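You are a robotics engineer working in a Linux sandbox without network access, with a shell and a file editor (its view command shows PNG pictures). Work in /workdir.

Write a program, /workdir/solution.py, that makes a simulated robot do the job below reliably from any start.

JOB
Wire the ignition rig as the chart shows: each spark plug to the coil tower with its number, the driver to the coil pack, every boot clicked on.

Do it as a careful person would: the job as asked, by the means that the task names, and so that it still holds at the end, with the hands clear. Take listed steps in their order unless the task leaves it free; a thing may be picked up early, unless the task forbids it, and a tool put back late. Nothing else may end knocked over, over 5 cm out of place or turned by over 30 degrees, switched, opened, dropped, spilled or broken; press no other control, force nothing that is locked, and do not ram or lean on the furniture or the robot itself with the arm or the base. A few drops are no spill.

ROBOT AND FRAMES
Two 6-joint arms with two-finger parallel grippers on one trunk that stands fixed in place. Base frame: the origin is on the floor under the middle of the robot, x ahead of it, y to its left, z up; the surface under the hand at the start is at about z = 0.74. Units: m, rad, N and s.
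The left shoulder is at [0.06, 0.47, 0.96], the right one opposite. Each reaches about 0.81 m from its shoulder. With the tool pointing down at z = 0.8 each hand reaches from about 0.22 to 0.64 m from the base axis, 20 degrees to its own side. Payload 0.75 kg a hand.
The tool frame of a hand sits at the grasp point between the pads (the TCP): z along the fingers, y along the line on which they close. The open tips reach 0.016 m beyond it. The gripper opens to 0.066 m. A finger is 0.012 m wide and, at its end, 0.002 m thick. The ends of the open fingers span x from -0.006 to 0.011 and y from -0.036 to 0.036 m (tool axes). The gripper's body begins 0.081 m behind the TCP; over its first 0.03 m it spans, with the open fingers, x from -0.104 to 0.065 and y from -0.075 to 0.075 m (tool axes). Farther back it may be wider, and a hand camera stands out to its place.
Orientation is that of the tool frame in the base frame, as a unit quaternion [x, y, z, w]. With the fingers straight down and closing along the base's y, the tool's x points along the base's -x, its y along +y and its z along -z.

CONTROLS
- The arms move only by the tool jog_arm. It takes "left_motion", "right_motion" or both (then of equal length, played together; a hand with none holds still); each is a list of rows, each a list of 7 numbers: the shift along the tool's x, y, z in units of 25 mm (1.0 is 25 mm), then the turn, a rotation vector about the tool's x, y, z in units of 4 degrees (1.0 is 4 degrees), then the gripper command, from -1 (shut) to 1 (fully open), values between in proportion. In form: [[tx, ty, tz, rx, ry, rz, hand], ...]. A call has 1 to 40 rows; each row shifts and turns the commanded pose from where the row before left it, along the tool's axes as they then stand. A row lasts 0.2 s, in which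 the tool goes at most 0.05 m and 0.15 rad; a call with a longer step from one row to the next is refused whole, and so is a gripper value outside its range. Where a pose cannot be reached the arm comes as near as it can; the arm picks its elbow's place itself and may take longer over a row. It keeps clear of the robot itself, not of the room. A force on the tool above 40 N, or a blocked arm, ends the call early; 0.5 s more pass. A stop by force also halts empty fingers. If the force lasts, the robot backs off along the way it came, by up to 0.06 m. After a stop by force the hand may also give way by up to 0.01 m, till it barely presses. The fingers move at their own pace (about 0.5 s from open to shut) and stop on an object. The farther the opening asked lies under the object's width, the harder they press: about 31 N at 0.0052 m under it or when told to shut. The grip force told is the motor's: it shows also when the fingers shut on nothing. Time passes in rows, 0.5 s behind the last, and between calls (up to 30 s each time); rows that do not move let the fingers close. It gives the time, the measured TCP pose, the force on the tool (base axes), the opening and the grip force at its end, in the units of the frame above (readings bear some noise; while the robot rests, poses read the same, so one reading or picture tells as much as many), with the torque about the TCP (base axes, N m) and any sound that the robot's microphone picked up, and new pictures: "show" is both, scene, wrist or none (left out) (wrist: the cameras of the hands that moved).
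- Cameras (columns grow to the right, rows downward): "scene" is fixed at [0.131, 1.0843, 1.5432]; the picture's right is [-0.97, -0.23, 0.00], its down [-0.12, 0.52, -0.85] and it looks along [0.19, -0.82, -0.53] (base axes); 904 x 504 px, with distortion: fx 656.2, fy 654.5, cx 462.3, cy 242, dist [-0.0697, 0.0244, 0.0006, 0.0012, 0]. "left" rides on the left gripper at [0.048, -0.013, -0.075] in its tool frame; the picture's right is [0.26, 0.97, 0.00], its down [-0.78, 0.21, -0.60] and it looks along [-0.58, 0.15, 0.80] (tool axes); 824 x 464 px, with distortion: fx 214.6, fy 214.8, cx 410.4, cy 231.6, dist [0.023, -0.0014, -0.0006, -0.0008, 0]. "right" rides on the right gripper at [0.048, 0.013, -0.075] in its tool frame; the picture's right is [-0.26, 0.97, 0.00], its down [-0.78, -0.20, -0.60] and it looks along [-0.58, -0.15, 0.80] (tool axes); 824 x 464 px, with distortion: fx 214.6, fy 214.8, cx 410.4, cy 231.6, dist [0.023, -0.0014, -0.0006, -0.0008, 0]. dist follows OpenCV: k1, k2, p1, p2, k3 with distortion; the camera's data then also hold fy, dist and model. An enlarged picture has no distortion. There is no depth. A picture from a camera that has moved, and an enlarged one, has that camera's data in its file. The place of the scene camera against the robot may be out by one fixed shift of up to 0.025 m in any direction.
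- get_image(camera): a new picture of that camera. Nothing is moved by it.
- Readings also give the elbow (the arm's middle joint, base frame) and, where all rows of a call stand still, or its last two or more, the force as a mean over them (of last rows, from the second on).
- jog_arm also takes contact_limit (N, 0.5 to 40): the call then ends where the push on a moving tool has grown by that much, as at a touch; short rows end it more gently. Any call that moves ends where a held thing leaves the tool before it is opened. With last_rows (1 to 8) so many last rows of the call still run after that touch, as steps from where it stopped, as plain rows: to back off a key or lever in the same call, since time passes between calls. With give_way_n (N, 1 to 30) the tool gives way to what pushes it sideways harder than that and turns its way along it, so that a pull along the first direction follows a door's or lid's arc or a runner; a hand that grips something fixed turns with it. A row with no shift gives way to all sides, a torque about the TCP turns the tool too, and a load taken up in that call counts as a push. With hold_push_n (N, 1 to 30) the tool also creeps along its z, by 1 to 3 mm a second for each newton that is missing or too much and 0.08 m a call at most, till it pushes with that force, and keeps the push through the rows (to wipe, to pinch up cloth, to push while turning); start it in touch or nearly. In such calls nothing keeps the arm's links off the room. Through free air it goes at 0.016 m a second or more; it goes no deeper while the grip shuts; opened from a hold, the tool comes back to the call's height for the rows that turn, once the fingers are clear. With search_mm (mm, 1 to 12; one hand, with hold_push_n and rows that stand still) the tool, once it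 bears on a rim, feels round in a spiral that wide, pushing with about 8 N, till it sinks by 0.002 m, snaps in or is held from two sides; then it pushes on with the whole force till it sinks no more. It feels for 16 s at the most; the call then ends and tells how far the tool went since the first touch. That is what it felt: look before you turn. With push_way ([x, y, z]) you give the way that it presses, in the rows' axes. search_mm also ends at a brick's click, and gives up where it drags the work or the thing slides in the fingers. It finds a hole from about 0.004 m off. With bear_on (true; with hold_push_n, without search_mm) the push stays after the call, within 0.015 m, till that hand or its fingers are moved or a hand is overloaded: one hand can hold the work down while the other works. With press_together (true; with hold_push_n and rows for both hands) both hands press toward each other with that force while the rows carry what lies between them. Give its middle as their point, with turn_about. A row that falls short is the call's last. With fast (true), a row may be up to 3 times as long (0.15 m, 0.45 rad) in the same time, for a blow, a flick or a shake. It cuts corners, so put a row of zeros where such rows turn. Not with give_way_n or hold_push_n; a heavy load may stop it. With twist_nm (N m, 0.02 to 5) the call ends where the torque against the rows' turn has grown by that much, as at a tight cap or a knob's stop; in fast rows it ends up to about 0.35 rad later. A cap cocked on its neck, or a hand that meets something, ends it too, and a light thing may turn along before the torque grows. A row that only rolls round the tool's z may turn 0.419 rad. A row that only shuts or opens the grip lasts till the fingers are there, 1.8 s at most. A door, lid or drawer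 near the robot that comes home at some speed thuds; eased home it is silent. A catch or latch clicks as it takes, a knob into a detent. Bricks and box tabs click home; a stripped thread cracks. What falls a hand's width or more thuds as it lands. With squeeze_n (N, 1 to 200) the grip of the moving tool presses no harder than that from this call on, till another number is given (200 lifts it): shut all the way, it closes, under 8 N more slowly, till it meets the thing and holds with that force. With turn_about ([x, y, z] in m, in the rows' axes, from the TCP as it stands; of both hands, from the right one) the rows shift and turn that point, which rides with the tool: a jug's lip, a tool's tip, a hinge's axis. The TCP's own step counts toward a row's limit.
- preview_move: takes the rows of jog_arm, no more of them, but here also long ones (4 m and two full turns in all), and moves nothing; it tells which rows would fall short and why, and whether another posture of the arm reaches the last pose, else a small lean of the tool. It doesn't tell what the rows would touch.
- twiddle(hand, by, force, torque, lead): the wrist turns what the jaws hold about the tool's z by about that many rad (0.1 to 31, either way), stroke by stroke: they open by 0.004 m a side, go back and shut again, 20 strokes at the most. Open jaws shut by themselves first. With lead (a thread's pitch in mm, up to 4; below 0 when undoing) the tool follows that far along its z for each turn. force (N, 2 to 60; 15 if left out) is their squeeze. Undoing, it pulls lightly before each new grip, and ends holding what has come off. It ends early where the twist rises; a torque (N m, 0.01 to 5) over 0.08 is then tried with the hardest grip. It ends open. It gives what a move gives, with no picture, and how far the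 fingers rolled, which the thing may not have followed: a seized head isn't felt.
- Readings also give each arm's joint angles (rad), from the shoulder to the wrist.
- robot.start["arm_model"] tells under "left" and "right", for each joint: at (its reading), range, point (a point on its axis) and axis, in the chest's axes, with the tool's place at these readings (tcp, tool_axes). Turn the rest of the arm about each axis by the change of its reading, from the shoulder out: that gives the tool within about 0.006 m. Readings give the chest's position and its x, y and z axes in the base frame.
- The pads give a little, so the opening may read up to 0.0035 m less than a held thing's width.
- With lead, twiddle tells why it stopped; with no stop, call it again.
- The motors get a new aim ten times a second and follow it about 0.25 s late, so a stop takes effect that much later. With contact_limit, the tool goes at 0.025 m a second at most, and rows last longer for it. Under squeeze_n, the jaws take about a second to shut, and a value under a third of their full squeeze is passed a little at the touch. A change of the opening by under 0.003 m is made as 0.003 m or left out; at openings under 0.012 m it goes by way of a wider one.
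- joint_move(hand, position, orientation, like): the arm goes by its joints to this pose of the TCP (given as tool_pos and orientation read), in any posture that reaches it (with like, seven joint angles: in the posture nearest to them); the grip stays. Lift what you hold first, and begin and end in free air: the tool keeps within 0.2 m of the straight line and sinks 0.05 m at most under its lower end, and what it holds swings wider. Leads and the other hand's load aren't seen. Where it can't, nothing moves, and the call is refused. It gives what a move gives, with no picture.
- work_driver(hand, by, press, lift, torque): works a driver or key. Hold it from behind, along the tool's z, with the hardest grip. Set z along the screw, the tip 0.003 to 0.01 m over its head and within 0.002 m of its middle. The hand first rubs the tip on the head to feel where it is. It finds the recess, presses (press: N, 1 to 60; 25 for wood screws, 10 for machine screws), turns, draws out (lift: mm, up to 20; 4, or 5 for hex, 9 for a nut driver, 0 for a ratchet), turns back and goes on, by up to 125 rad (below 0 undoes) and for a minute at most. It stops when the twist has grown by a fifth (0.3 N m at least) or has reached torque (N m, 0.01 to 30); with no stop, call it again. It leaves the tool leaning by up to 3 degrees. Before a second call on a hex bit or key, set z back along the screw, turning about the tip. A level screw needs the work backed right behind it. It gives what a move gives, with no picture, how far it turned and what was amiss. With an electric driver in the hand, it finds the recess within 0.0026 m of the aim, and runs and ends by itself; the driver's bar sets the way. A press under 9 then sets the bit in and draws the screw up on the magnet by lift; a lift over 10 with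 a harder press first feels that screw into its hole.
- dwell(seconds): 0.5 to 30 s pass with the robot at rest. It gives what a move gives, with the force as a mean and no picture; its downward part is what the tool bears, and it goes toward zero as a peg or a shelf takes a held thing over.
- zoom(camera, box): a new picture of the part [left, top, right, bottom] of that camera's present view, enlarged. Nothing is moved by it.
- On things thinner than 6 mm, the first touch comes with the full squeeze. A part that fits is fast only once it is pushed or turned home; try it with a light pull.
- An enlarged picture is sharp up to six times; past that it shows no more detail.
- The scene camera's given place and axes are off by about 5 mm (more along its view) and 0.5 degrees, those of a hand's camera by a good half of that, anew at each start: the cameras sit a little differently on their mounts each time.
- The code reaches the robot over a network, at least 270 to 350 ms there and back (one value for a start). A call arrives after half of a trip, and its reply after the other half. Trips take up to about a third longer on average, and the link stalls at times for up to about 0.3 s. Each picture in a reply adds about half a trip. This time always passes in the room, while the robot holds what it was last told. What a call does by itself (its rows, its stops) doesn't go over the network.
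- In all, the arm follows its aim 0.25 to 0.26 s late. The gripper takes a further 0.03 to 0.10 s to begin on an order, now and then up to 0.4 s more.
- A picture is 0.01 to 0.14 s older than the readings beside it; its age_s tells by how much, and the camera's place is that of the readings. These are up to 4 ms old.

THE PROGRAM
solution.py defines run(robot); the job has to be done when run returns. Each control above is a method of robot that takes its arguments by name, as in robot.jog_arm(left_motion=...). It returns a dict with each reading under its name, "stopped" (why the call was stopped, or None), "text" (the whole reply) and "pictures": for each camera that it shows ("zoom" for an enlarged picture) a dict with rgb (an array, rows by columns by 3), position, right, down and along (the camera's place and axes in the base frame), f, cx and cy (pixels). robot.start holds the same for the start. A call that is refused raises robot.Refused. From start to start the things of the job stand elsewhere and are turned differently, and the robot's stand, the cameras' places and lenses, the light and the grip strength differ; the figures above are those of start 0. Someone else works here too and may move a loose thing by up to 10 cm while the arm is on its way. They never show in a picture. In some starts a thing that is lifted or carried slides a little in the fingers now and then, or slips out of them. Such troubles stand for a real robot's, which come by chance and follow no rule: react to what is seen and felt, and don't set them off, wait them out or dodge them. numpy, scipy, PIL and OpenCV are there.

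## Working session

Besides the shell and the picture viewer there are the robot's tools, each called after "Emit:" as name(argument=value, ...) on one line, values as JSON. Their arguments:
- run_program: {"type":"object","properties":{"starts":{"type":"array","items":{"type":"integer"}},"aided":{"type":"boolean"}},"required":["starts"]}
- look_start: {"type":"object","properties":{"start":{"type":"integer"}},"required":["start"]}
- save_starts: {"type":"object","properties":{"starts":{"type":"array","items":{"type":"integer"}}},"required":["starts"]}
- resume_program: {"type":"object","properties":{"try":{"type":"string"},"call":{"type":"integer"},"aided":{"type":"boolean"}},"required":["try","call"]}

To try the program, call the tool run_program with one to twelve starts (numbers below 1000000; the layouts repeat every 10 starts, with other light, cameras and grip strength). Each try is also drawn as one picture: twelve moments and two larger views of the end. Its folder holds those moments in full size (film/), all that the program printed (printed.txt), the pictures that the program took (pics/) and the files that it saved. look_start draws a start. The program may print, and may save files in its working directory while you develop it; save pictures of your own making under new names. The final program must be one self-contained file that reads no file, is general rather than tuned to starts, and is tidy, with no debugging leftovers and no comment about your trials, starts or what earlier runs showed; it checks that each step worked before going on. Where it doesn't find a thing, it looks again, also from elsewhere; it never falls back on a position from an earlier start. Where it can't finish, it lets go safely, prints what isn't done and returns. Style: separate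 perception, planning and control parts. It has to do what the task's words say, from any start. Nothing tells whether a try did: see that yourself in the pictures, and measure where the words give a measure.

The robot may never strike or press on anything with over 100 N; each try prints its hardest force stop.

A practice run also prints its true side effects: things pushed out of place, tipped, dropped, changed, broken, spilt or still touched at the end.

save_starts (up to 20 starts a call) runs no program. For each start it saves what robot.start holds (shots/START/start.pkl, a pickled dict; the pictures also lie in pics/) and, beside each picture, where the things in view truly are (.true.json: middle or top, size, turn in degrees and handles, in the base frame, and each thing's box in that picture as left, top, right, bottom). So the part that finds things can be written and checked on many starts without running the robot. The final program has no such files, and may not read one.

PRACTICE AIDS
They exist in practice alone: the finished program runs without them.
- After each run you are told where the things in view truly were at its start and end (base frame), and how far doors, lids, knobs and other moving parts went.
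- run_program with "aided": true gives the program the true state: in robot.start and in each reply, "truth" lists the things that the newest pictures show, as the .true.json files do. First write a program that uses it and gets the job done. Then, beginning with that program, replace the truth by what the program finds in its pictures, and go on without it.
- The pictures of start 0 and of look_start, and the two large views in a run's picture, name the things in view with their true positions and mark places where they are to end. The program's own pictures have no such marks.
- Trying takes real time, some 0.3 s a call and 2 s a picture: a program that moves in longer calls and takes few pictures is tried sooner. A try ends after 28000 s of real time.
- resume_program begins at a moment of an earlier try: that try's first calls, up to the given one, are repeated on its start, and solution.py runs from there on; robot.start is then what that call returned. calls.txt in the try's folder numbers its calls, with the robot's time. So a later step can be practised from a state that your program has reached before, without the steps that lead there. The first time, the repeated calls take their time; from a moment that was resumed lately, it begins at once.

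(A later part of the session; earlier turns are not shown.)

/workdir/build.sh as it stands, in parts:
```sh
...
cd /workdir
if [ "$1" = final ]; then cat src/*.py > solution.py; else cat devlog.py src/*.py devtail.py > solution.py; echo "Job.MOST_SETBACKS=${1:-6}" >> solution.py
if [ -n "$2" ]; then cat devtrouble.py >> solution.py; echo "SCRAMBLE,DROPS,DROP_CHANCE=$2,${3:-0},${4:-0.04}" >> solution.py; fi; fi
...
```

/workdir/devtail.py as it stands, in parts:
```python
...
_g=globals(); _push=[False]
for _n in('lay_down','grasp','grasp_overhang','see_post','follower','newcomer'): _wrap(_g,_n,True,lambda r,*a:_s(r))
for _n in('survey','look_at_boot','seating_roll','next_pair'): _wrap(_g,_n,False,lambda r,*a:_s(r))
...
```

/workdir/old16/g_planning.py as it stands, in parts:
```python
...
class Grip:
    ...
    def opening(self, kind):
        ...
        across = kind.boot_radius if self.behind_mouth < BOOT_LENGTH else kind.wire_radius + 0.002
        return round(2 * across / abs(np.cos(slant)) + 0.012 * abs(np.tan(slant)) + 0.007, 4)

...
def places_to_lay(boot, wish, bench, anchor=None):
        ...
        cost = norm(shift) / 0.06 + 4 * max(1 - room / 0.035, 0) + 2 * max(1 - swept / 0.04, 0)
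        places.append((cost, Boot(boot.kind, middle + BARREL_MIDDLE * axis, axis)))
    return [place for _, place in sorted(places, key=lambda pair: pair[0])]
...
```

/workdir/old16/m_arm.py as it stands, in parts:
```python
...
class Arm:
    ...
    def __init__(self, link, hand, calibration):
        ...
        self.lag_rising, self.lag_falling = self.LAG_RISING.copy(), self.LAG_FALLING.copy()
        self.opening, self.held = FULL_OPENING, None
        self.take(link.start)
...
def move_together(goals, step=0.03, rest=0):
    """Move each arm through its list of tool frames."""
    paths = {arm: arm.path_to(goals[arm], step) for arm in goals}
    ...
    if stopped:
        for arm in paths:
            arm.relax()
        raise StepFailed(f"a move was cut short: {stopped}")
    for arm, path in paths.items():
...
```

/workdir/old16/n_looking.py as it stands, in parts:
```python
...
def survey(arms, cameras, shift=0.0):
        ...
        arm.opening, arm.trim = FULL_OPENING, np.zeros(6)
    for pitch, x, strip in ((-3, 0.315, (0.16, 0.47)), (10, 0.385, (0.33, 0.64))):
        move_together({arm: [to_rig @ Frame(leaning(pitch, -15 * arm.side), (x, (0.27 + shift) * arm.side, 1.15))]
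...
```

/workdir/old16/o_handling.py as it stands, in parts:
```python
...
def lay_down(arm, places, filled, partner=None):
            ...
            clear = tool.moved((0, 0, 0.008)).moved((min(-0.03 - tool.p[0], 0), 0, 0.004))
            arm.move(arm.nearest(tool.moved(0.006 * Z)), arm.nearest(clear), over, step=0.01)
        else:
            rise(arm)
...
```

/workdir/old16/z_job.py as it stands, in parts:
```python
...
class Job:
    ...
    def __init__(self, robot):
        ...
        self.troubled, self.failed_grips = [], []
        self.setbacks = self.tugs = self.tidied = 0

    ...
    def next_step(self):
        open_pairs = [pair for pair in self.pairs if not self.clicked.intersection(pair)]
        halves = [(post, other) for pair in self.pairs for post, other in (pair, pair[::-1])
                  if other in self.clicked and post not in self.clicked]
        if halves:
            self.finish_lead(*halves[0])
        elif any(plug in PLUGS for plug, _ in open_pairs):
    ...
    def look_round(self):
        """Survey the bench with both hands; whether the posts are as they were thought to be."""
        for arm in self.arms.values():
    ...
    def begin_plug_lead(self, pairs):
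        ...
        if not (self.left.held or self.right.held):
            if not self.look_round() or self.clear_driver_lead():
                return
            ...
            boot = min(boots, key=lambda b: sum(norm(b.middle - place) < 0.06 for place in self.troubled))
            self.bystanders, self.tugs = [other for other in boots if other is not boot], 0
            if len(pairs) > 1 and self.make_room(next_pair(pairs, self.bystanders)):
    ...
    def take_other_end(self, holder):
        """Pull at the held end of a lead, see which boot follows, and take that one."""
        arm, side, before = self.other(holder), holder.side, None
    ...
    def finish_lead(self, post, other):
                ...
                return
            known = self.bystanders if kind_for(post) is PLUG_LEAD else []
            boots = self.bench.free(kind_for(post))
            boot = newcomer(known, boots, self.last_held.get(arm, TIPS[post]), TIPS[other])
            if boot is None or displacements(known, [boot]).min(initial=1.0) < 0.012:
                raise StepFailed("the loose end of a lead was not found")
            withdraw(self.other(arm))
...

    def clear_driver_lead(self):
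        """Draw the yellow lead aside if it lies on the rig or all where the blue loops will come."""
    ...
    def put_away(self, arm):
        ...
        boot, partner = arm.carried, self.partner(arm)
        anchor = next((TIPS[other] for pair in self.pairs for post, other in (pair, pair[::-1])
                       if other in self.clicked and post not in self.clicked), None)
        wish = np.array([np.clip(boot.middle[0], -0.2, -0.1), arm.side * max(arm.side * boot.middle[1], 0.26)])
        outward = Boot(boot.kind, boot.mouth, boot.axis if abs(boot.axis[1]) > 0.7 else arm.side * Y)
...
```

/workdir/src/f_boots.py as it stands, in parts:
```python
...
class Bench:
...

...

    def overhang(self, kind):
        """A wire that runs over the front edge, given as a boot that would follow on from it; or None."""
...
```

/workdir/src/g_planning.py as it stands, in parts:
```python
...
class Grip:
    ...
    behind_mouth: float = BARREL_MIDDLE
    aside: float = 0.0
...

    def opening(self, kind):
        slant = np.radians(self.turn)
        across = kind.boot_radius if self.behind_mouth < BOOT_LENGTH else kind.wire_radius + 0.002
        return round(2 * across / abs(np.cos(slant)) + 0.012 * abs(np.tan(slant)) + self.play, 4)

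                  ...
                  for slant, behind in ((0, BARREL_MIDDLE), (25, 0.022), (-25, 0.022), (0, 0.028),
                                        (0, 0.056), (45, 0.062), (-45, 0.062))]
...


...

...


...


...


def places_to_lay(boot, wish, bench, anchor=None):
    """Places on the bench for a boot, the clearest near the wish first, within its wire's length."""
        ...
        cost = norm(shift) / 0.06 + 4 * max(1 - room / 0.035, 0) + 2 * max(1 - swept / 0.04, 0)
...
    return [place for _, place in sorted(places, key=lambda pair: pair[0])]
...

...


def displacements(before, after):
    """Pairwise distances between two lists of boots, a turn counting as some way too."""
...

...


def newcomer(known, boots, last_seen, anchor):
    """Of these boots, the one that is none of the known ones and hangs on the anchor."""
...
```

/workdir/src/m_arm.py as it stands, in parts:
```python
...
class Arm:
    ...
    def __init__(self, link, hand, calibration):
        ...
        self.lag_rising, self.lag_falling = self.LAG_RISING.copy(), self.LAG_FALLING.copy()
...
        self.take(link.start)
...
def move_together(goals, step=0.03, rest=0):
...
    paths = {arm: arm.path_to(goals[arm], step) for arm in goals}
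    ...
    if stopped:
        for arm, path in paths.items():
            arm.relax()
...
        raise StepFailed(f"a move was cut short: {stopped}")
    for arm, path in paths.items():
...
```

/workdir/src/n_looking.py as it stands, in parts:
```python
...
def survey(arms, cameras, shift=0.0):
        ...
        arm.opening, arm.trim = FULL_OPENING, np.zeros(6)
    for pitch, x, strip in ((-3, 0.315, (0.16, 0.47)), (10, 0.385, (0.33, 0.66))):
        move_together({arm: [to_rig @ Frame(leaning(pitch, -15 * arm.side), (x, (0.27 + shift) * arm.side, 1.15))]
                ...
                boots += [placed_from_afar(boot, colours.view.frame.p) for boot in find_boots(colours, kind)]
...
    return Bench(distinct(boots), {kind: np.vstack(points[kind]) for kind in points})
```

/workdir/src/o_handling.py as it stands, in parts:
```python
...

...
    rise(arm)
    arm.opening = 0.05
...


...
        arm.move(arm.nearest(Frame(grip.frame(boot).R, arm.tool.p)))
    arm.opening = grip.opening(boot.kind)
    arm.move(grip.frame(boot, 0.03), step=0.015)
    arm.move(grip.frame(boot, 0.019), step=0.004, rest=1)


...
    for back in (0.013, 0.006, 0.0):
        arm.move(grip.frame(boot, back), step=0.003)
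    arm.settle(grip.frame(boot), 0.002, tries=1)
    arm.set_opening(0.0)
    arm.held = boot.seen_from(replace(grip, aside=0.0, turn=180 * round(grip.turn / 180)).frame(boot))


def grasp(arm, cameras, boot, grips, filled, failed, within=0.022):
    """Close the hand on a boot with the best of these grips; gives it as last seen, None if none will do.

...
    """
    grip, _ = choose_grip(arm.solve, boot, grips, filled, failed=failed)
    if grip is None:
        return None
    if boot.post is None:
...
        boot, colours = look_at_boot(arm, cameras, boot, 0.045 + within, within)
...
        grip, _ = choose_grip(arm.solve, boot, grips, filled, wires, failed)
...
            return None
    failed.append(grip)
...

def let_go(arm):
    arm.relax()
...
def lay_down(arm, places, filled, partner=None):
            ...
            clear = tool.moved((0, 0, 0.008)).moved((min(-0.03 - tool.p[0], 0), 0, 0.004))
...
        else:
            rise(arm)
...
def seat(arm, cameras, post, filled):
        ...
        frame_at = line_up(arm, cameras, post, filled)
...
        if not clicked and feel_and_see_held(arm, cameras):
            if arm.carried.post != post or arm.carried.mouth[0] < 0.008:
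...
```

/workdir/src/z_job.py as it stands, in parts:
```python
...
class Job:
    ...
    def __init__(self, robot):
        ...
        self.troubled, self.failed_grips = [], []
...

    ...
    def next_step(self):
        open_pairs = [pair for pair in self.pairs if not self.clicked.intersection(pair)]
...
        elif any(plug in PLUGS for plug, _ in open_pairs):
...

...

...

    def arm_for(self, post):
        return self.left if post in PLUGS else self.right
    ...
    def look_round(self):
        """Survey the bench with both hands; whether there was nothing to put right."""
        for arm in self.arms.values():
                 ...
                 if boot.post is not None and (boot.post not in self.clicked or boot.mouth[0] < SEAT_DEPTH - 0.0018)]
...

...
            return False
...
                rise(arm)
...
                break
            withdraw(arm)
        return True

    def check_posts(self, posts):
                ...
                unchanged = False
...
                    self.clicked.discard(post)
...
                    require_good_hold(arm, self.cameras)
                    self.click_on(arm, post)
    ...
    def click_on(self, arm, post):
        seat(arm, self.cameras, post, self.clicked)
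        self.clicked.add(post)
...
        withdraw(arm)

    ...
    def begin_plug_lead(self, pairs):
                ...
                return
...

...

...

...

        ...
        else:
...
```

View /workdir/view/a.jpg

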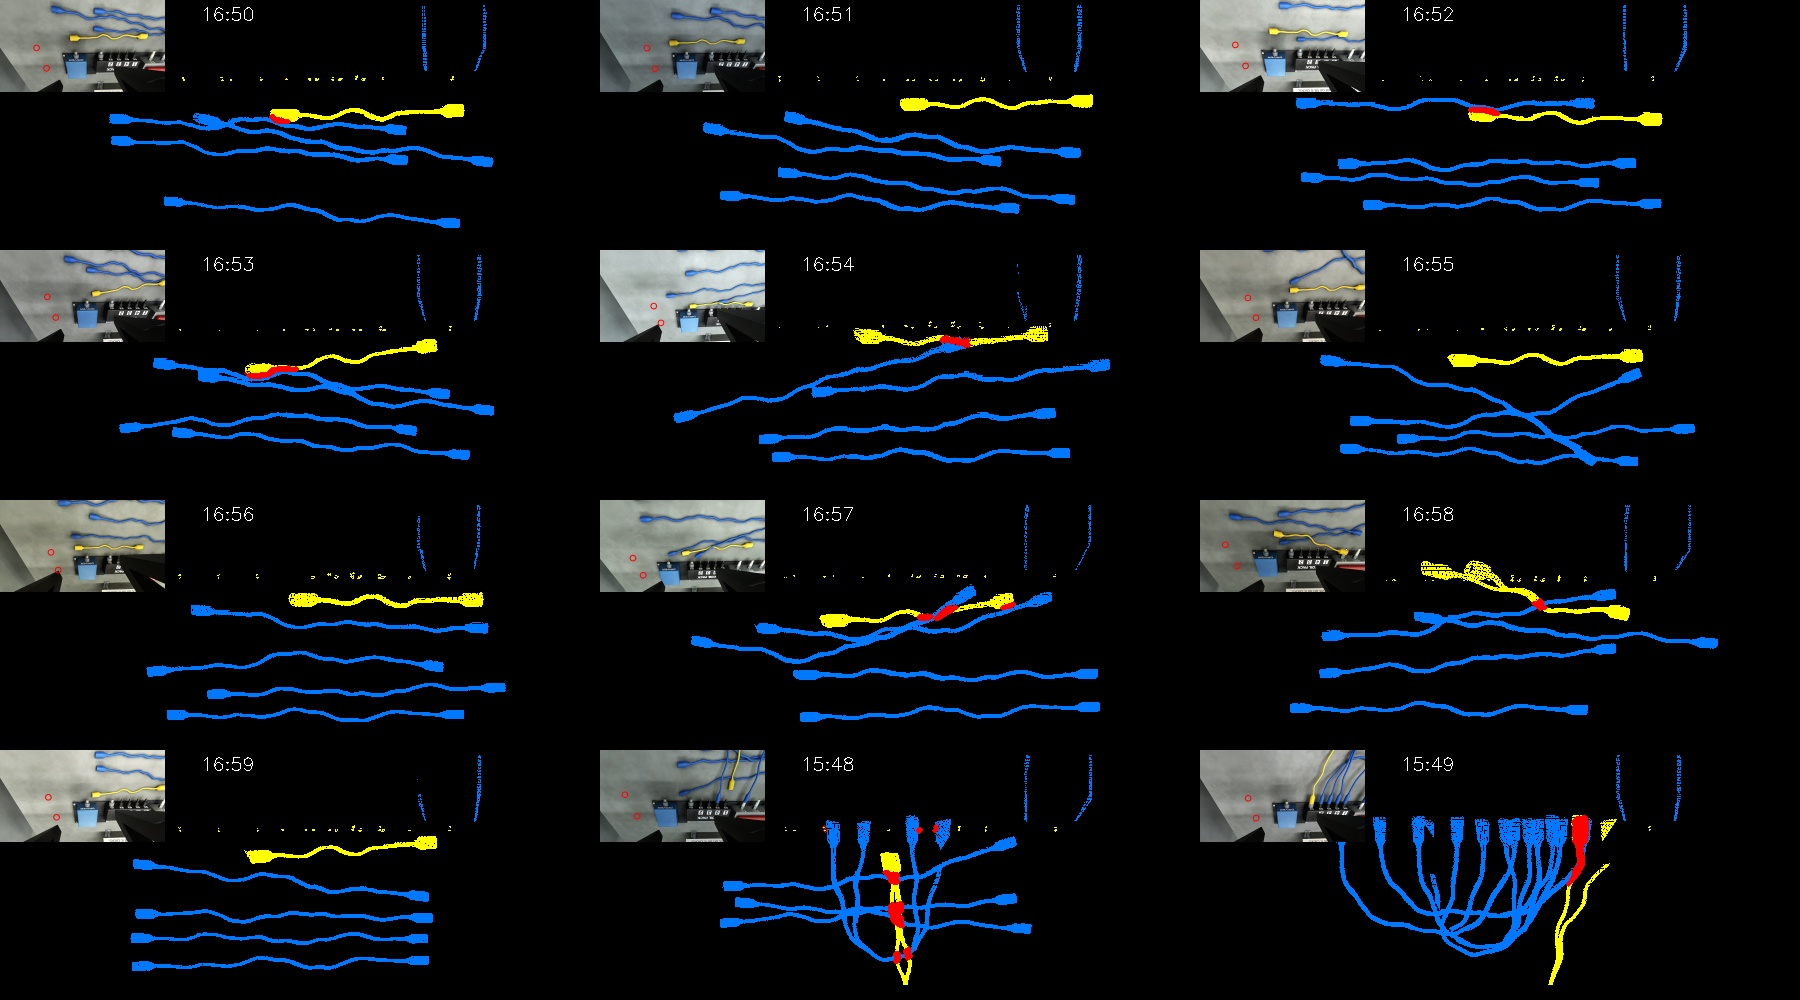

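```bash
cd /workdir && python - <<'E'
from ed import Ed
with Ed('src/f_boots.py') as e:
    e.between('    def crossings(self):','    def overhang','''    def crossed(self):
        """Whether blue leads come right up to the yellow one from before and from behind."""
        blue, yellow = self.leads[PLUG_LEAD].data, self.leads[DRIVER_LEAD]
        gaps, nearest = yellow.query(blue)
        close = (gaps < 0.006) & (blue[:, 0] < 0.015)
        behind = blue[close, 0] - yellow.data[nearest[close], 0]
        return min(np.sum(behind > 0.003), np.sum(behind < -0.003)) > 2

''')
with Ed('src/n_looking.py') as e:
    e.rep('''                points[kind].append(lead_points(colours, kind))
''','''                seen = lead_points(colours, kind)
                points[kind].append(seen[arm.side * (seen[:, 1] - to_rig.p[1]) > 0])
''')
    e.rep("(0.33, 0.64))","(0.33, 0.66))")
with Ed('src/g_planning.py') as e:
    e.rep('''    aside: float = 0.0

''','''    aside: float = 0.0
    play: float = 0.007

''')
    e.rep("0.012 * abs(np.tan(slant)) + 0.007, 4)","0.012 * abs(np.tan(slant)) + self.play, 4)")
    e.rep('''(0, 0.056), (45, 0.062), (-45, 0.062))]
''','''(0, 0.056), (45, 0.062), (-45, 0.062))]
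WIRE_GRIPS = [replace(grip, play=0.016) for grip in SHIFTING_GRIPS if grip.behind_mouth > BOOT_LENGTH]
''')
    e.rep('''def places_to_lay(boot, wish, bench, anchor=None):''','''def lying(kind, middle, axis):
    """A boot on the bench."""
    axis = unit(np.r_[axis[:2], 0.0])
    return Boot(kind, np.r_[middle[:2], BENCH_Z + kind.boot_radius] + BARREL_MIDDLE * axis, axis)


def parking_places(outer):
    """Places for the yellow lead's outer or inner boot that put it along the right of the rig."""
    middle, axis = ((-0.21, -0.54), (-0.5, -1.0)) if outer else ((0.115, -0.48), (1.0, 0.3))
    return [lying(DRIVER_LEAD, np.add(middle, (x, 0)), axis) for x in (0.0, 0.02, -0.02, -0.04)]


def swung_back(wire, side):
    """Places for a wire that hangs over the front edge: turned to one side about a point farther in."""
    pivot = wire.mouth - 0.2 * wire.axis
    axes = [unit(side * Y + x * X) for x in (0.0, -0.3, -0.7)]
    return [Boot(wire.kind, pivot + 0.19 * axis + 0.006 * Z, axis) for axis in axes]


def places_to_lay(boot, wish, bench, anchor=None):''')
    e.rep("places.append((cost, Boot(boot.kind, middle + BARREL_MIDDLE * axis, axis)))","places.append((cost, lying(boot.kind, middle, axis)))")
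    e.rep('''def displacements(before, after):''','''def in_harms_way(boots):
    """Whether the yellow lead lies on the rig, all where the loops will come, or far to the front."""
    x, y, z = np.array([boot.middle for boot in boots]).T
    return bool(np.any((z > -0.015) & (x > -0.04)) or (len(y) > 1 and y.min() > -0.195)
                or np.any((x < -0.17) & (y > -0.45)))


def displacements(before, after):''')
    e.rep('''def newcomer(known, boots, last_seen, anchor):''','''def strangers(known, boots):
    """Of these boots, those that lie where none of the known ones did."""
    return [boot for boot in boots if displacements(known, [boot]).min(initial=1.0) > 0.012]


def newcomer(known, boots, last_seen, anchor):''')
with Ed('src/m_arm.py') as e:
    e.rep("self.opening, self.held = FULL_OPENING, None","self.opening, self.held, self.snagged = FULL_OPENING, None, False")
    e.rep('''    """Move each arm through its list of tool frames."""''','''    """Move each arm through its list of tool frames; one that meets with force goes back."""''')
    e.rep('''        for arm in paths:
            arm.relax()
        raise''','''        for arm, path in paths.items():
            arm.relax()
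            if "force on the tool" in stopped and f"{arm.hand} hand" in stopped:
                arm.snagged = True
                send({arm: arm.aims_along([arm.q, *path[max(norm(path - arm.q).argmin() - 1, 0)::-1]])})
        raise''')
with Ed('src/o_handling.py') as e:
    e.between('def grasp(arm','def let_go','''def hover(arm, frame):
    """Bring the open hand over a tool frame, high enough to pass over everything."""
    rise(arm)
    arm.opening = 0.05
    arm.move(arm.nearest(frame.moved(Z * max(TRAVEL_HEIGHT - frame.p[2], 0.05))), rest=1)


def approach(arm, boot, grip):
    if boot.post is None and norm(arm.tool.to(grip.frame(boot))[3:]) > 0.25:
        arm.move(arm.nearest(Frame(grip.frame(boot).R, arm.tool.p)))
    arm.opening = grip.opening(boot.kind)
    arm.move(grip.frame(boot, 0.03), step=0.015)
    arm.move(grip.frame(boot, 0.019), step=0.004, rest=1)


def close_on(arm, boot, grip):
    for back in (0.013, 0.006, 0.0):
        arm.move(grip.frame(boot, back), step=0.003)
    arm.settle(grip.frame(boot), 0.002, tries=1)
    arm.set_opening(0.0)
    arm.held = boot.seen_from(replace(grip, aside=0.0, turn=180 * round(grip.turn / 180)).frame(boot))


def grasp(arm, cameras, boot, grips, filled, failed, within=0.022):
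    """Close the hand on a boot with the best of these grips; gives it as last seen, None if none will do.

    Seated leads arch over the bench near the rig, and must never get between the fingers.
    """
    grip, _ = choose_grip(arm.solve, boot, grips, filled, failed=failed)
    if grip is None:
        return None
    if boot.post is None:
        hover(arm, grip.frame(boot, 0.03))
        boot, colours = look_at_boot(arm, cameras, boot, 0.045 + within, within)
        arched = boot.middle[0] > -0.2 and crosses_loops(boot.middle, boot.middle, filled)
        wires = wires_beside(colours, boot, (0.0, 0.015, 0.03, 0.045) if arched else (0.0,))
        grip, _ = choose_grip(arm.solve, boot, grips, filled, wires, failed)
        if grip is None or (arched and grip.pinch(boot, wires) > 0.5):
            return None
    failed.append(grip)
    approach(arm, boot, grip)
    boot, _ = look_at_boot(arm, cameras, boot, 0.032, 0.008)
    close_on(arm, boot, grip)
    return boot


def grasp_overhang(arm, cameras, wire, filled):
    """Close the hand on a wire just inside the front edge; gives it as last seen, None if that failed."""
    grip, _ = choose_grip(arm.solve, wire, WIRE_GRIPS, filled)
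    if grip is None:
        return None
    hover(arm, grip.frame(wire, 0.03))
    colours = Colours(cameras.look(arm.hand, wire.mouth - 0.03 * wire.axis, 0.06))
    wire = Bench([], {wire.kind: lead_points(colours, wire.kind)}).overhang(wire.kind) or wire
    grip = choose_grip(arm.solve, wire, WIRE_GRIPS, filled)[0] or grip
    approach(arm, wire, grip)
    close_on(arm, wire, grip)
    if 0.002 < arm.width < 2 * wire.kind.wire_radius + 0.002:
        return wire
    let_go(arm)
    return None


''')
    e.rep('''            arm.move(arm.nearest(tool.moved(0.006 * Z)), arm.nearest(clear), over, step=0.01)
''','''            arm.move(*map(arm.nearest, (tool.moved(0.006 * Z), clear, clear.moved(0.012 * Z))), over, step=0.01)
''')
    e.rep('''        clicked = push_home(arm, post, frame_at)
        if not clicked and''','''        clicked = push_home(arm, post, frame_at) or post in filled
        if not clicked and''')
with Ed('src/z_job.py') as e:
    e.rep("self.setbacks = self.tugs = self.tidied = 0","self.setbacks = self.tugs = self.tidied = self.fetched = 0")
    e.rep('''        halves = [(post, other) for pair in self.pairs for post, other in (pair, pair[::-1])
                  if other in self.clicked and post not in self.clicked]
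        if halves:
            self.finish_lead(*halves[0])''','''        if self.halves():
            self.finish_lead(*self.halves()[0])''')
    e.rep('''    def arm_for(self, post):''','''    def halves(self, kind=None):
        """The open posts whose leads are seated at the other end, each with that post."""
        return [(post, other) for pair in self.pairs for post, other in (pair, pair[::-1])
                if other in self.clicked and post not in self.clicked and kind in (None, kind_for(post))]

    def all_seen(self, kind):
        """Whether the survey found as many free boots of a kind as there are open posts for them."""
        open_posts = [post for post in range(len(TIPS)) if post not in self.clicked and kind_for(post) is kind]
        return len(self.bench.free(kind)) >= len(open_posts)

    def arm_for(self, post):''')
    e.rep('''whether the posts are as they were thought to be."""''','''whether there was nothing to put right."""''')
    e.rep('''        return self.check_posts(sorted(unseen + moved))
''','''        return self.check_posts(sorted(unseen + moved)) and not any(map(self.fetch_back, (DRIVER_LEAD, PLUG_LEAD)))

    def fetch_back(self, kind):
        """Swing a lead's end that hangs over the front edge back onto the bench; whether there was one."""
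        wire = None if self.all_seen(kind) or self.fetched > 5 else self.bench.overhang(kind)
        if wire is None:
            return False
        self.fetched += 1
        sides = [self.arm_for(post).side for post, _ in self.halves(kind)]
        side = sides[0] if sides else 1 if kind is PLUG_LEAD and wire.axis[1] > 0 else -1
        for arm in sorted(self.arms.values(), key=lambda arm: -arm.side * (wire.mouth[1] + 0.08 * side)):
            seen = None if arm.held else grasp_overhang(arm, self.cameras, wire, self.clicked)
            if seen is not None:
                rise(arm)
                lay_down(arm, swung_back(seen, side), self.clicked)
                break
            withdraw(arm)
        return True
''')
    e.rep('''                self.clicked.discard(post)
                if boot is not None and grasp(arm, self.cameras, boot, SEATING_GRIPS, self.clicked, []):
''','''                if boot is None or boot.mouth[0] < SEAT_DEPTH - 0.0008:
                    self.clicked.discard(post)
                if boot is not None:
                    if not grasp(arm, self.cameras, boot, SEATING_GRIPS, self.clicked - {post}, []):
                        raise StepFailed("a boot that is not home could not be taken")
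''')
    e.rep('''        self.clicked.add(post)
        withdraw(arm)''','''        self.clicked.add(post)
        self.last_held.pop(arm, None)
        withdraw(arm)''')
    e.rep("if not self.look_round() or self.clear_driver_lead():","if not self.look_round() or self.park_driver_lead():")
    e.rep("self.bystanders, self.tugs = [other for other in boots if other is not boot], 0","self.bystanders, self.tugs, self.last_held = [other for other in boots if other is not boot], 0, {}")
    e.rep('''        """Pull at the held end of a lead, see which boot follows, and take that one."""''','''        """Take the other end of a held lead: the boot that fell, or the one that follows a pull."""''')
    e.rep('''        while self.tugs < 7:
''','''        if self.last_held.pop(arm, None) is not None:
            self.bench = survey([arm], self.cameras)
            fallen = [boot for boot in strangers(self.bystanders, far_side(self.bench))
                      if norm(boot.mouth - holder.carried.mouth) < PLUG_LEAD.span]
            if len(fallen) == 1 and not strangers(self.bench.boots, [b for b in self.bystanders if side_of(b) != side]):
                return self.take(arm, fallen[0])
        while self.tugs < 7:
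''')
    e.rep('''            known = self.bystanders if kind_for(post) is PLUG_LEAD else []
            boots = self.bench.free(kind_for(post))
            boot = newcomer(known, boots, self.last_held.get(arm, TIPS[post]), TIPS[other])
            if boot is None or displacements(known, [boot]).min(initial=1.0) < 0.012:
''','''            kind = kind_for(post)
            known = self.bystanders if kind is PLUG_LEAD else []
            boot = newcomer(known, self.bench.free(kind), self.last_held.get(arm, TIPS[post]), TIPS[other])
            if boot is None or not (self.all_seen(kind) or strangers(known, [boot])):
''')
    e.between('    def clear_driver_lead(self):','    def put_away','''    def driver_boots(self):
        """The free yellow boots, the outer one first."""
        return sorted(self.bench.free(DRIVER_LEAD), key=lambda boot: boot.middle[1] + 0.3 * boot.middle[0])

    def park_driver_lead(self):
        """Lay the yellow lead to the right of the rig if the blue ones would carry it off; whether so."""
        boots = self.driver_boots()
        if self.tidied > 1 or not boots or not (in_harms_way(boots) or (self.bench.crossed() and not self.clicked)):
            return False
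        self.tidied += 1
        outer = self.draw_driver_lead(boots[0], parking_places(outer=True))
        if self.look_round():
            for boot in self.driver_boots()[-1:]:
                if norm(boot.middle - outer.middle) > 0.2:
                    self.take(self.right, boot)
                    rise(self.right)
                    lay_down(self.right, parking_places(outer=False), self.clicked)
        return True

    def draw_driver_lead(self, boot, places):
        if not grasp(self.right, self.cameras, boot, SHIFTING_GRIPS, self.clicked, self.failed_grips):
            raise StepFailed("the yellow lead could not be drawn out")
        place, self.failed_grips = lay_down(self.right, places, self.clicked), []
        return place

    def begin_driver_lead(self):
        """Draw the yellow lead out from under the blue ones and seat its inner end."""
        if not self.look_round():
            return
        boots = self.driver_boots()
        if not boots:
            raise StepFailed("the yellow lead was not found")
        withdraw(self.left)
        (x, y, _), inward = boots[0].middle, boots[0].axis[1] > 0
        if y > -0.47 and not inward and (len(boots) < 2 or boots[-1].middle[1] > -0.16):
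            wish = np.array([np.clip(x, -0.16, -0.07), max(y - 0.35, -0.53)])
            self.draw_driver_lead(boots[0], places_to_lay(boots[0], wish, self.bench))
        else:
            self.take(self.right, boots[-1])
            self.click_on(self.right, COIL_IN if len(boots) > 1 or inward else DRIVER)

''')
    e.rep('''        anchor = next((TIPS[other] for pair in self.pairs for post, other in (pair, pair[::-1])
                       if other in self.clicked and post not in self.clicked), None)
''','''        anchor = next((TIPS[other] for _, other in self.halves(boot.kind)), None)
''')
    e.rep("well = feel_and_see_held(arm, self.cameras) and fit_to_seat(arm.held)\n","well = feel_and_see_held(arm, self.cameras) and fit_to_seat(arm.held) and not arm.snagged\n")
    e.rep('''            if not arm.held:
                withdraw(arm)

    def stand_back''','''            arm.snagged = False
            if not arm.held:
                withdraw(arm)

    def stand_back''')
with Ed('devtail.py') as e:
    e.rep("('lay_down','grasp',","('lay_down','grasp','grasp_overhang',")
with Ed('t31.py') as e:
    e.rep("len(b.crossings())","b.crossed(),in_harms_way(b.free(DRIVER_LEAD)) if b.free(DRIVER_LEAD) else None")
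    e.rep("    for u in px(b.crossings()): cv2.circle(im,tuple(u),2,(0,0,255))\n","")
E
python t31.py; grep -h "STOP stopped" runs/015_start44/trace.txt | head -2
```

```text
16:50 10 cross False False [None, None]
16:51 10 cross False False [None, None]
16:52 10 cross False False [None, None]
16:53 10 cross False False [None, None]
16:54 9 cross True False [None, None]
16:55 10 cross False False [None, None]
16:56 10 cross False False [None, None]
16:57 10 cross True False [None, None]
16:58 10 cross True True [None, None]
16:59 10 cross False False [None, None]
15:48 9 cross True False [None, (array([-0.29, -0.01, -0.04]), array([-0.98, -0.21, -0.  ]))]
15:49 9 cross True None [None, (array([-0.29, -0.1 , -0.04]), array([-0.96,  0.28, -0.  ]))]
483       send -> STOP stopped in row 6 (left hand): the force on the tool passed its limit at 40 N (the readings are from after the stop); the commanded pose is now the measured one
492     send -> STOP stopped in row 10 (left hand): the force on the tool passed its limit at 40 N (the readings are from after the stop); the commanded pose is now the measured one
```

```bash
cd /workdir && python - <<'E'
from ed import Ed
with Ed('src/z_job.py') as e:
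    e.rep('''        if self.tidied > 1 or not boots or not (in_harms_way(boots) or (self.bench.crossed() and not self.clicked)):
            return False
''','''        if self.tidied > 1 or not boots or boots[0].axis[1] > 0.3:
            return False
        if not (in_harms_way(boots) or (self.bench.crossed() and not self.clicked)):
            return False
''')
E
./build.sh 16 0 9 0.03 && tail -2 solution.py
```

```text
    return r
SCRAMBLE,DROPS,DROP_CHANCE=0,9,0.03
```

Emit:
run_program(starts=[64,67,68,69,60,63], aided=true)

```text
start 64: the program ran to its end; ended at 1616 s after 1013 calls; force stops 1, the hardest at 40 N; side effects: none; picture: runs/017_start64/film.png
truly, at the start (base frame, m): blue lead middle [0.313, -0.002, 0.745]; blue lead boot middle [0.31, 0.272, 0.749], turned 1.0 degrees; blue lead boot middle [0.316, -0.274, 0.749], turned -180.0 degrees; blue lead middle [0.371, 0.026, 0.745]; blue lead boot middle [0.346, 0.298, 0.749], turned 5.0 degrees; blue lead boot middle [0.394, -0.246, 0.749], turned -175.0 degrees; blue lead middle [0.461, 0.2, 0.745]; blue lead boot middle [0.392, 0.464, 0.749], turned 15.0 degrees; blue lead boot middle [0.53, -0.064, 0.749], turned 15.0 degrees; blue lead middle [0.464, -0.08, 0.745]; blue lead boot middle [0.44, 0.192, 0.749], turned 5.0 degrees; blue lead boot middle [0.489, -0.352, 0.749], turned -175.0 degrees; yellow lead middle [0.54, -0.068, 0.752]; yellow lead boot middle [0.547, 0.095, 0.751], turned 172.0 degrees; yellow lead boot middle [0.549, -0.231, 0.751], turned 8.0 degrees
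truly, at the end (base frame, m): blue lead middle [0.4, 0.067, 0.767]; blue lead boot middle [0.536, 0.141, 0.791], turned -89.0 degrees; blue lead boot middle [0.537, -0.003, 0.792], turned -92.0 degrees; blue lead middle [0.415, 0.196, 0.772]; blue lead boot middle [0.537, 0.35, 0.792], turned 87.0 degrees; blue lead boot middle [0.537, 0.04, 0.792], turned -92.0 degrees; blue lead middle [0.408, 0.086, 0.764]; blue lead boot middle [0.537, 0.21, 0.792], turned -85.0 degrees; blue lead boot middle [0.536, -0.044, 0.791], turned -98.0 degrees; blue lead middle [0.43, 0.095, 0.771]; blue lead boot middle [0.536, 0.279, 0.792], turned 90.0 degrees; blue lead boot middle [0.536, -0.086, 0.792], turned 89.0 degrees; yellow lead middle [0.498, -0.227, 0.779]; yellow lead boot middle [0.537, -0.134, 0.792], turned -90.0 degrees; yellow lead boot middle [0.537, -0.26, 0.792], turned -83.0 degrees
Trying again: a blue boot is no longer where it was.
Trying again: a move was cut short: the held thing left the tool (forced).
Trying again: a blue boot is no longer where it was.
Trying again: a move was cut short: the held thing left the tool (forced).
Trying again: a move was cut short: the held thing left the tool (forced).
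Trying again: a move was cut short: the held thing left the tool (forced).
Trying again: a move was cut short: the held thing left the tool (forced).
The rig is wired: all ten boots clicked on and were seen to sit home.

start 67: the program ran to its end; ended at 1005 s after 689 calls; force stops 0; side effects: none; picture: runs/017_start67/film.png
truly, at the start (base frame, m): blue lead middle [0.299, -0.158, 0.745]; blue lead boot middle [0.29, 0.115, 0.749], turned 2.0 degrees; blue lead boot middle [0.309, -0.431, 0.749], turned -178.0 degrees; blue lead middle [0.373, -0.154, 0.745]; blue lead boot middle [0.374, 0.12, 0.749], turned 0.0 degrees; blue lead boot middle [0.374, -0.427, 0.749], turned -177.0 degrees; blue lead middle [0.442, 0.065, 0.747]; blue lead boot middle [0.438, 0.331, 0.749], turned -11.0 degrees; blue lead boot middle [0.529, -0.188, 0.751], turned -98.0 degrees; blue lead middle [0.47, -0.071, 0.745]; blue lead boot middle [0.465, 0.201, 0.749], turned -4.0 degrees; blue lead boot middle [0.521, -0.337, 0.749], turned -162.0 degrees; yellow lead middle [0.496, -0.099, 0.746]; yellow lead boot middle [0.481, 0.063, 0.751], turned -179.0 degrees; yellow lead boot middle [0.517, -0.261, 0.751], turned -171.0 degrees
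truly, at the end (base frame, m): blue lead middle [0.419, 0.082, 0.773]; blue lead boot middle [0.537, 0.25, 0.792], turned 86.0 degrees; blue lead boot middle [0.537, -0.06, 0.792], turned 94.0 degrees; blue lead middle [0.43, -0.003, 0.764]; blue lead boot middle [0.537, 0.179, 0.792], turned 91.0 degrees; blue lead boot middle [0.537, -0.186, 0.791], turned 115.0 degrees; blue lead middle [0.409, -0.011, 0.764]; blue lead boot middle [0.536, 0.11, 0.792], turned 76.0 degrees; blue lead middle [0.41, 0.016, 0.768]; blue lead boot middle [0.537, 0.041, 0.791], turned 10.0 degrees; blue lead boot middle [0.536, -0.101, 0.792], turned -78.0 degrees; yellow lead middle [0.453, -0.3, 0.781]; yellow lead boot middle [0.537, -0.234, 0.792], turned -85.0 degrees; yellow lead boot middle [0.536, -0.36, 0.792], turned 101.0 degrees
Trying again: a move was cut short: the held thing left the tool (forced).
The rig is wired: all ten boots clicked on and were seen to sit home.

start 68: the program ran to its end; ended at 1023 s after 698 calls; force stops 1, the hardest at 40 N; side effects: none; picture: runs/017_start68/film.png
truly, at the start (base frame, m): blue lead middle [0.256, 0.061, 0.745]; blue lead boot middle [0.258, 0.335, 0.749], turned 0.0 degrees; blue lead boot middle [0.255, -0.211, 0.749], turned 179.0 degrees; blue lead middle [0.41, -0.194, 0.745]; blue lead boot middle [0.436, 0.078, 0.751], turned -173.0 degrees; blue lead boot middle [0.388, -0.466, 0.749], turned 174.0 degrees; blue lead middle [0.351, 0.006, 0.745]; blue lead boot middle [0.328, 0.277, 0.749], turned 5.0 degrees; blue lead boot middle [0.374, -0.267, 0.749], turned -175.0 degrees; blue lead middle [0.437, 0.003, 0.745]; blue lead boot middle [0.402, 0.273, 0.749], turned 3.0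 degrees; blue lead boot middle [0.481, -0.266, 0.749], turned -174.0 degrees; yellow lead middle [0.472, -0.133, 0.759]; yellow lead boot middle [0.506, 0.019, 0.802], turned 38.0 degrees; yellow lead boot middle [0.448, -0.292, 0.751], turned 168.0 degrees
truly, at the end (base frame, m): blue lead middle [0.365, 0.095, 0.772]; blue lead boot middle [0.487, 0.25, 0.792], turned 85.0 degrees; blue lead boot middle [0.486, -0.06, 0.792], turned -95.0 degrees; blue lead middle [0.348, -0.032, 0.766]; blue lead boot middle [0.486, 0.04, 0.792], turned 41.0 degrees; blue lead boot middle [0.487, -0.102, 0.792], turned 176.0 degrees; blue lead middle [0.38, -0.005, 0.765]; blue lead boot middle [0.486, 0.179, 0.791], turned 79.0 degrees; blue lead boot middle [0.487, -0.186, 0.792], turned -90.0 degrees; blue lead middle [0.359, -0.017, 0.765]; blue lead boot middle [0.487, 0.11, 0.792], turned -57.0 degrees; blue lead boot middle [0.487, -0.144, 0.792], turned 91.0 degrees; yellow lead middle [0.404, -0.305, 0.78]; yellow lead boot middle [0.487, -0.234, 0.792], turned -87.0 degrees; yellow lead boot middle [0.487, -0.36, 0.792], turned -89.0 degrees
Trying again: a move was cut short: the held thing left the tool (forced).
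The rig is wired: all ten boots clicked on and were seen to sit home.

start 69: the program ran to its end; ended at 962 s after 691 calls; force stops 0; side effects: none; picture: runs/017_start69/film.png
truly, at the start (base frame, m): blue lead middle [0.248, 0.078, 0.745]; blue lead boot middle [0.243, 0.351, 0.749], turned 1.0 degrees; blue lead boot middle [0.254, -0.195, 0.749], turned -179.0 degrees; blue lead middle [0.298, 0.081, 0.745]; blue lead boot middle [0.299, 0.354, 0.749], turned 0.0 degrees; blue lead boot middle [0.297, -0.192, 0.749], turned 180.0 degrees; blue lead middle [0.343, 0.071, 0.745]; blue lead boot middle [0.347, 0.344, 0.749], turned -1.0 degrees; blue lead boot middle [0.34, -0.202, 0.749], turned 179.0 degrees; blue lead middle [0.413, 0.078, 0.745]; blue lead boot middle [0.444, 0.349, 0.749], turned -6.0 degrees; blue lead boot middle [0.383, -0.194, 0.749], turned 173.0 degrees; yellow lead middle [0.473, -0.046, 0.746]; yellow lead boot middle [0.46, 0.116, 0.751], turned -175.0 degrees; yellow lead boot middle [0.486, -0.209, 0.751], turned -175.0 degrees
truly, at the end (base frame, m): blue lead middle [0.365, 0.195, 0.774]; blue lead boot middle [0.487, 0.35, 0.792], turned 87.0 degrees; blue lead boot middle [0.487, 0.04, 0.792], turned -95.0 degrees; blue lead middle [0.381, 0.097, 0.767]; blue lead boot middle [0.487, 0.28, 0.792], turned 89.0 degrees; blue lead boot middle [0.487, -0.086, 0.792], turned -93.0 degrees; blue lead middle [0.358, 0.085, 0.769]; blue lead boot middle [0.487, 0.21, 0.792], turned 85.0 degrees; blue lead boot middle [0.487, -0.044, 0.792], turned -92.0 degrees; blue lead middle [0.352, 0.073, 0.764]; blue lead boot middle [0.487, 0.141, 0.791], turned 65.0 degrees; blue lead boot middle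 [0.487, -0.002, 0.792], turned -92.0 degrees; yellow lead middle [0.403, -0.2, 0.781]; yellow lead boot middle [0.487, -0.134, 0.792], turned -73.0 degrees; yellow lead boot middle [0.487, -0.26, 0.792], turned -95.0 degrees
Trying again: a move was cut short: the held thing left the tool (forced).
Trying again: a move was cut short: the held thing left the tool (forced).
Trying again: a move was cut short: the held thing left the tool (forced).
The rig is wired: all ten boots clicked on and were seen to sit home.

start 60: the program ran to its end; ended at 1119 s after 809 calls; force stops 0; side effects: none; picture: runs/017_start60/film.png
truly, at the start (base frame, m): blue lead middle [0.249, -0.032, 0.745]; blue lead boot middle [0.271, 0.24, 0.749], turned -4.0 degrees; blue lead boot middle [0.228, -0.304, 0.749], turned 175.0 degrees; blue lead middle [0.386, -0.098, 0.745]; blue lead boot middle [0.432, 0.171, 0.75], turned 176.0 degrees; blue lead boot middle [0.351, -0.369, 0.749], turned -6.0 degrees; blue lead middle [0.372, 0.071, 0.745]; blue lead boot middle [0.391, 0.344, 0.749], turned -4.0 degrees; blue lead boot middle [0.353, -0.201, 0.749], turned 176.0 degrees; blue lead middle [0.426, 0.074, 0.745]; blue lead boot middle [0.435, 0.347, 0.749], turned -2.0 degrees; blue lead boot middle [0.413, -0.199, 0.749], turned 171.0 degrees; yellow lead middle [0.445, -0.148, 0.746]; yellow lead boot middle [0.442, 0.015, 0.751], turned -179.0 degrees; yellow lead boot middle [0.449, -0.311, 0.751], turned -179.0 degrees
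truly, at the end (base frame, m): blue lead middle [0.365, 0.143, 0.776]; blue lead boot middle [0.487, 0.3, 0.792], turned -88.0 degrees; blue lead boot middle [0.487, -0.011, 0.792], turned -88.0 degrees; blue lead middle [0.348, 0.013, 0.769]; blue lead boot middle [0.487, 0.09, 0.792], turned -90.0 degrees; blue lead boot middle [0.487, -0.053, 0.792], turned -89.0 degrees; blue lead middle [0.378, 0.044, 0.774]; blue lead boot middle [0.486, 0.229, 0.792], turned -85.0 degrees; blue lead boot middle [0.487, -0.136, 0.792], turned 163.0 degrees; blue lead middle [0.359, 0.034, 0.763]; blue lead boot middle [0.486, 0.16, 0.792], turned 89.0 degrees; blue lead boot middle [0.487, -0.094, 0.792], turned -94.0 degrees; yellow lead middle [0.403, -0.251, 0.78]; yellow lead boot middle [0.487, -0.184, 0.792], turned -85.0 degrees; yellow lead boot middle [0.487, -0.31, 0.792], turned -178.0 degrees
Trying again: a move was cut short: the held thing left the tool (forced).
Trying again: a move was cut short: the held thing left the tool (forced).
Trying again: a move was cut short: the held thing left the tool (forced).
Trying again: a move was cut short: the held thing left the tool (forced).
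Trying again: a move was cut short: the held thing left the tool (forced).
The rig is wired: all ten boots clicked on and were seen to sit home.

start 63: the program ran to its end; ended at 950 s after 681 calls; force stops 0; side effects: none; picture: runs/017_start63/film.png
truly, at the start (base frame, m): blue lead middle [0.384, -0.051, 0.745]; blue lead boot middle [0.418, 0.221, 0.749], turned -6.0 degrees; blue lead boot middle [0.353, -0.322, 0.749], turned 173.0 degrees; blue lead middle [0.287, -0.001, 0.745]; blue lead boot middle [0.307, 0.271, 0.749], turned -5.0 degrees; blue lead boot middle [0.265, -0.273, 0.749], turned 176.0 degrees; blue lead middle [0.331, 0.103, 0.745]; blue lead boot middle [0.318, 0.375, 0.749], turned 6.0 degrees; blue lead boot middle [0.314, -0.169, 0.749], turned 172.0 degrees; blue lead middle [0.415, 0.037, 0.745]; blue lead boot middle [0.443, 0.309, 0.749], turned -6.0 degrees; blue lead boot middle [0.386, -0.234, 0.749], turned 173.0 degrees; yellow lead middle [0.455, -0.047, 0.746]; yellow lead boot middle [0.432, 0.114, 0.751], turned -173.0 degrees; yellow lead boot middle [0.478, -0.209, 0.751], turned -172.0 degrees
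truly, at the end (base frame, m): blue lead middle [0.352, 0.072, 0.764]; blue lead boot middle [0.487, 0.14, 0.792], turned 88.0 degrees; blue lead boot middle [0.487, -0.002, 0.792], turned -93.0 degrees; blue lead middle [0.377, 0.096, 0.776]; blue lead boot middle [0.487, 0.279, 0.792], turned 88.0 degrees; blue lead boot middle [0.487, -0.086, 0.792], turned -92.0 degrees; blue lead middle [0.365, 0.197, 0.773]; blue lead boot middle [0.487, 0.35, 0.792], turned 87.0 degrees; blue lead boot middle [0.487, 0.04, 0.792], turned -94.0 degrees; blue lead middle [0.358, 0.081, 0.768]; blue lead boot middle [0.487, 0.21, 0.792], turned 83.0 degrees; blue lead boot middle [0.487, -0.044, 0.791], turned -113.0 degrees; yellow lead middle [0.403, -0.199, 0.78]; yellow lead boot middle [0.487, -0.134, 0.792], turned -77.0 degrees; yellow lead boot middle [0.487, -0.26, 0.792], turned -95.0 degrees
Trying again: a move was cut short: the held thing left the tool (forced).
Trying again: the boot slipped in the right hand.
Trying again: there is no place to lay a boot down.
The rig is wired: all ten boots clicked on and were seen to sit home.
```

```bash
cd /workdir; ./ts.sh 17 64 | grep -vE 'check_posts \[\]|PUSH . click|take_other_end|forced|held -> |see_post|begin_plug' | head -90; echo; ./ts.sh 17 63 | grep -A14 -B8 'slipped' | head -50;  python mosaic.py 17:64:50 17:64:75 17:67:50 17:67:75 17:68:50 17:68:75 17:64:960 17:68:650
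```

```text
31 SCRAMBLED
37 draw_driver_lead <y [ 7 -293 -38] [ 7 -57 0] 0.83> [<y [-217 -554 -38] [-26 -51 0] 1.00> <y [-197 -554 -38]
58 lay_down -> <y [-197 -554 -38] [-26 -51 0] 1.00>
64 take right <y [-187 -308 -38] [-1 57 0] 0.91>
93 lay_down -> <y [ 130 -475 -38] [55 16 0] 1.00>
99 shift <b [-103 170. -40] [-2 57 0] 0.90> left None 0.0220
113 lay_down -> <b [-72 336 -40] [ 3 57 0] 1.00>
119 shift <b [-82 119 -40] [ 8 -57 0] 0.66> right None 0.0220
119 choose_grip -> [None inf]
122 FAILED a blue boot is no longer where it was
132 take right <b [-227 -337 -40] [ 1 -57 0] 0.93>
152 follower -> <b [-233 220 -40] [ 0 57 0] 0.81>
152 take left <b [-233 220 -40] [ 0 57 0] 0.81>
162 carry 3 5
173 DROP left <b [-14 98 0] [57 0 0] 0.84>
187 take left <b [-22 133 -40] [52 23 0] 0.98>
198 carry 3 5
235 finish_lead 5 3
271 take right <b [ -10 -126 -40] [ 16 -55 0] 1.00>
271 choose_grip -> [None inf]
271 shift <b [ -10 -126 -40] [ 16 -55 0] 1.00> right None 0.0220
286 lay_down -> <b [-126 -256 -40] [ -5 -57 0] 1.00>
306 follower -> None
311 follower -> None
311 hoist right
323 follower -> <b [-124 145 -40] [-1 57 0] 0.93>
323 take left <b [-124 145 -40] [-1 57 0] 0.93>
325 shift <b [-124 145 -40] [-1 57 0] 0.93> left None 0.0220
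341 lay_down -> <b [-125 336 -40] [-2 57 0] 1.00>
343 FAILED a blue boot is no longer where it was
347 put_away right
352 lay_down -> <b [-101 -276 -40] [ -5 -57 0] 1.00>
359 take left <b [-189 202 -40] [-39 42 0] 0.92>
378 follower -> None
383 follower -> <b [ -71 -289 -40] [ 3 -57 0] 0.80>
383 take right <b [ -71 -289 -40] [ 3 -57 0] 0.80>
394 carry 2 6
395 DROP left <b [-207 259 63] [-39 42 1] 0.63>
409 hoist right
420 follower -> <b [-151 178 -40] [-6 57 0] 0.93>
420 take left <b [-151 178 -40] [-6 57 0] 0.93>
430 carry 2 6
432 DROP left <b [-70 290 101. ] [37 44 0] 0.74>
455 follower -> <b [-92 283 -40] [15 55 0] 0.89>
455 take left <b [-92 283 -40] [15 55 0] 0.89>
465 carry 2 6
473 DROP left <b [-20 172. -0] [57 0 0] 0.77>
487 hoist right
489 DROP right <b [ -36 -198 239] [ 37 -44 0] 0.81>
504 take left <b [-104 217 -40] [ 7 57 0] 0.86>
531 shift <b [-99 214. -41] [ 8 57 -2] 0.94> left None 0.0350
547 lay_down -> <b [-58 336 -40] [11 56 0] 1.00>
566 follower -> <b [ -58 -218 -40] [ 4 -57 0] 0.99>
566 take right <b [ -58 -218 -40] [ 4 -57 0] 0.99>
576 carry 2 6
612 finish_lead 6 2
647 take right <b [-220 -169 -40] [ -4 -57 0] 0.84>
666 follower -> <b [-130 381 -40] [11 56 0] 0.98>
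666 take left <b [-130 381 -40] [11 56 0] 0.98>
676 carry 1 7
714 finish_lead 7 1
752 take left <b [-212. 274 -40] [10 57 0] 0.98>
771 follower -> <b [-183 -279. -40] [ 10 -56 0] 0.91>
771 take right <b [-183 -279. -40] [ 10 -56 0] 0.91>
781 carry 0 4
818 finish_lead 4 0
845 send -> STOP [13 0 0] [0. 0] [-11 -14 0] [0. 0. 0. 0. 0. 0.] -0  1 (right hand): 40N
846 PUSH 4 NOCLICK
864 begin_driver_lead
871 take right <y [ 128 -474 -38] [55 17 0] 0.85>
914 finish_lead 9 8
920 newcomer -> <y [-194 -136. -38] [43 38 0] 0.96>
921 take right <y [-194 -136. -38] [43 38 0] 0.96>
972 check_posts [6]
977 check_posts

418 take_other_end right
427 follower -> <b [-172 324 -40] [-2 57 0] 0.93>
427 take left <b [-172 324 -40] [-2 57 0] 0.93>
438 carry 0 4
448 held -> True <b [-14. 0 19] [-50 1 28] 0.84> w=0.0179
469 PUSH 0 click
476 finish_lead 4 0
483 held -> True <b [-16 0 22] [-38 -7 42] 0.69> w=0.0174
483 FAILED the boot slipped in the right hand
487 held -> True <b [-16 0 22] [-37 -7 43] 0.69> w=0.0174
487 put_away right
487 FAILED there is no place to lay a boot down
491 finish_lead 4 0
514 PUSH 4 click
521 begin_driver_lead
527 check_posts []
528 draw_driver_lead <y [ -12 -271 -38] [ 7 -57 0] 0.89> ..
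542 lay_down -> <y [ -70 -546 -38] [ -3 -57 0] 1.00>
542 begin_driver_lead
548 check_posts []
549 take right <y [ -58 -172 -38] [ 1 57 0] 0.98>
583 PUSH 8 click
588 see_post -> <y [ 15 -173 0] [57 0 0] 0.94>
```

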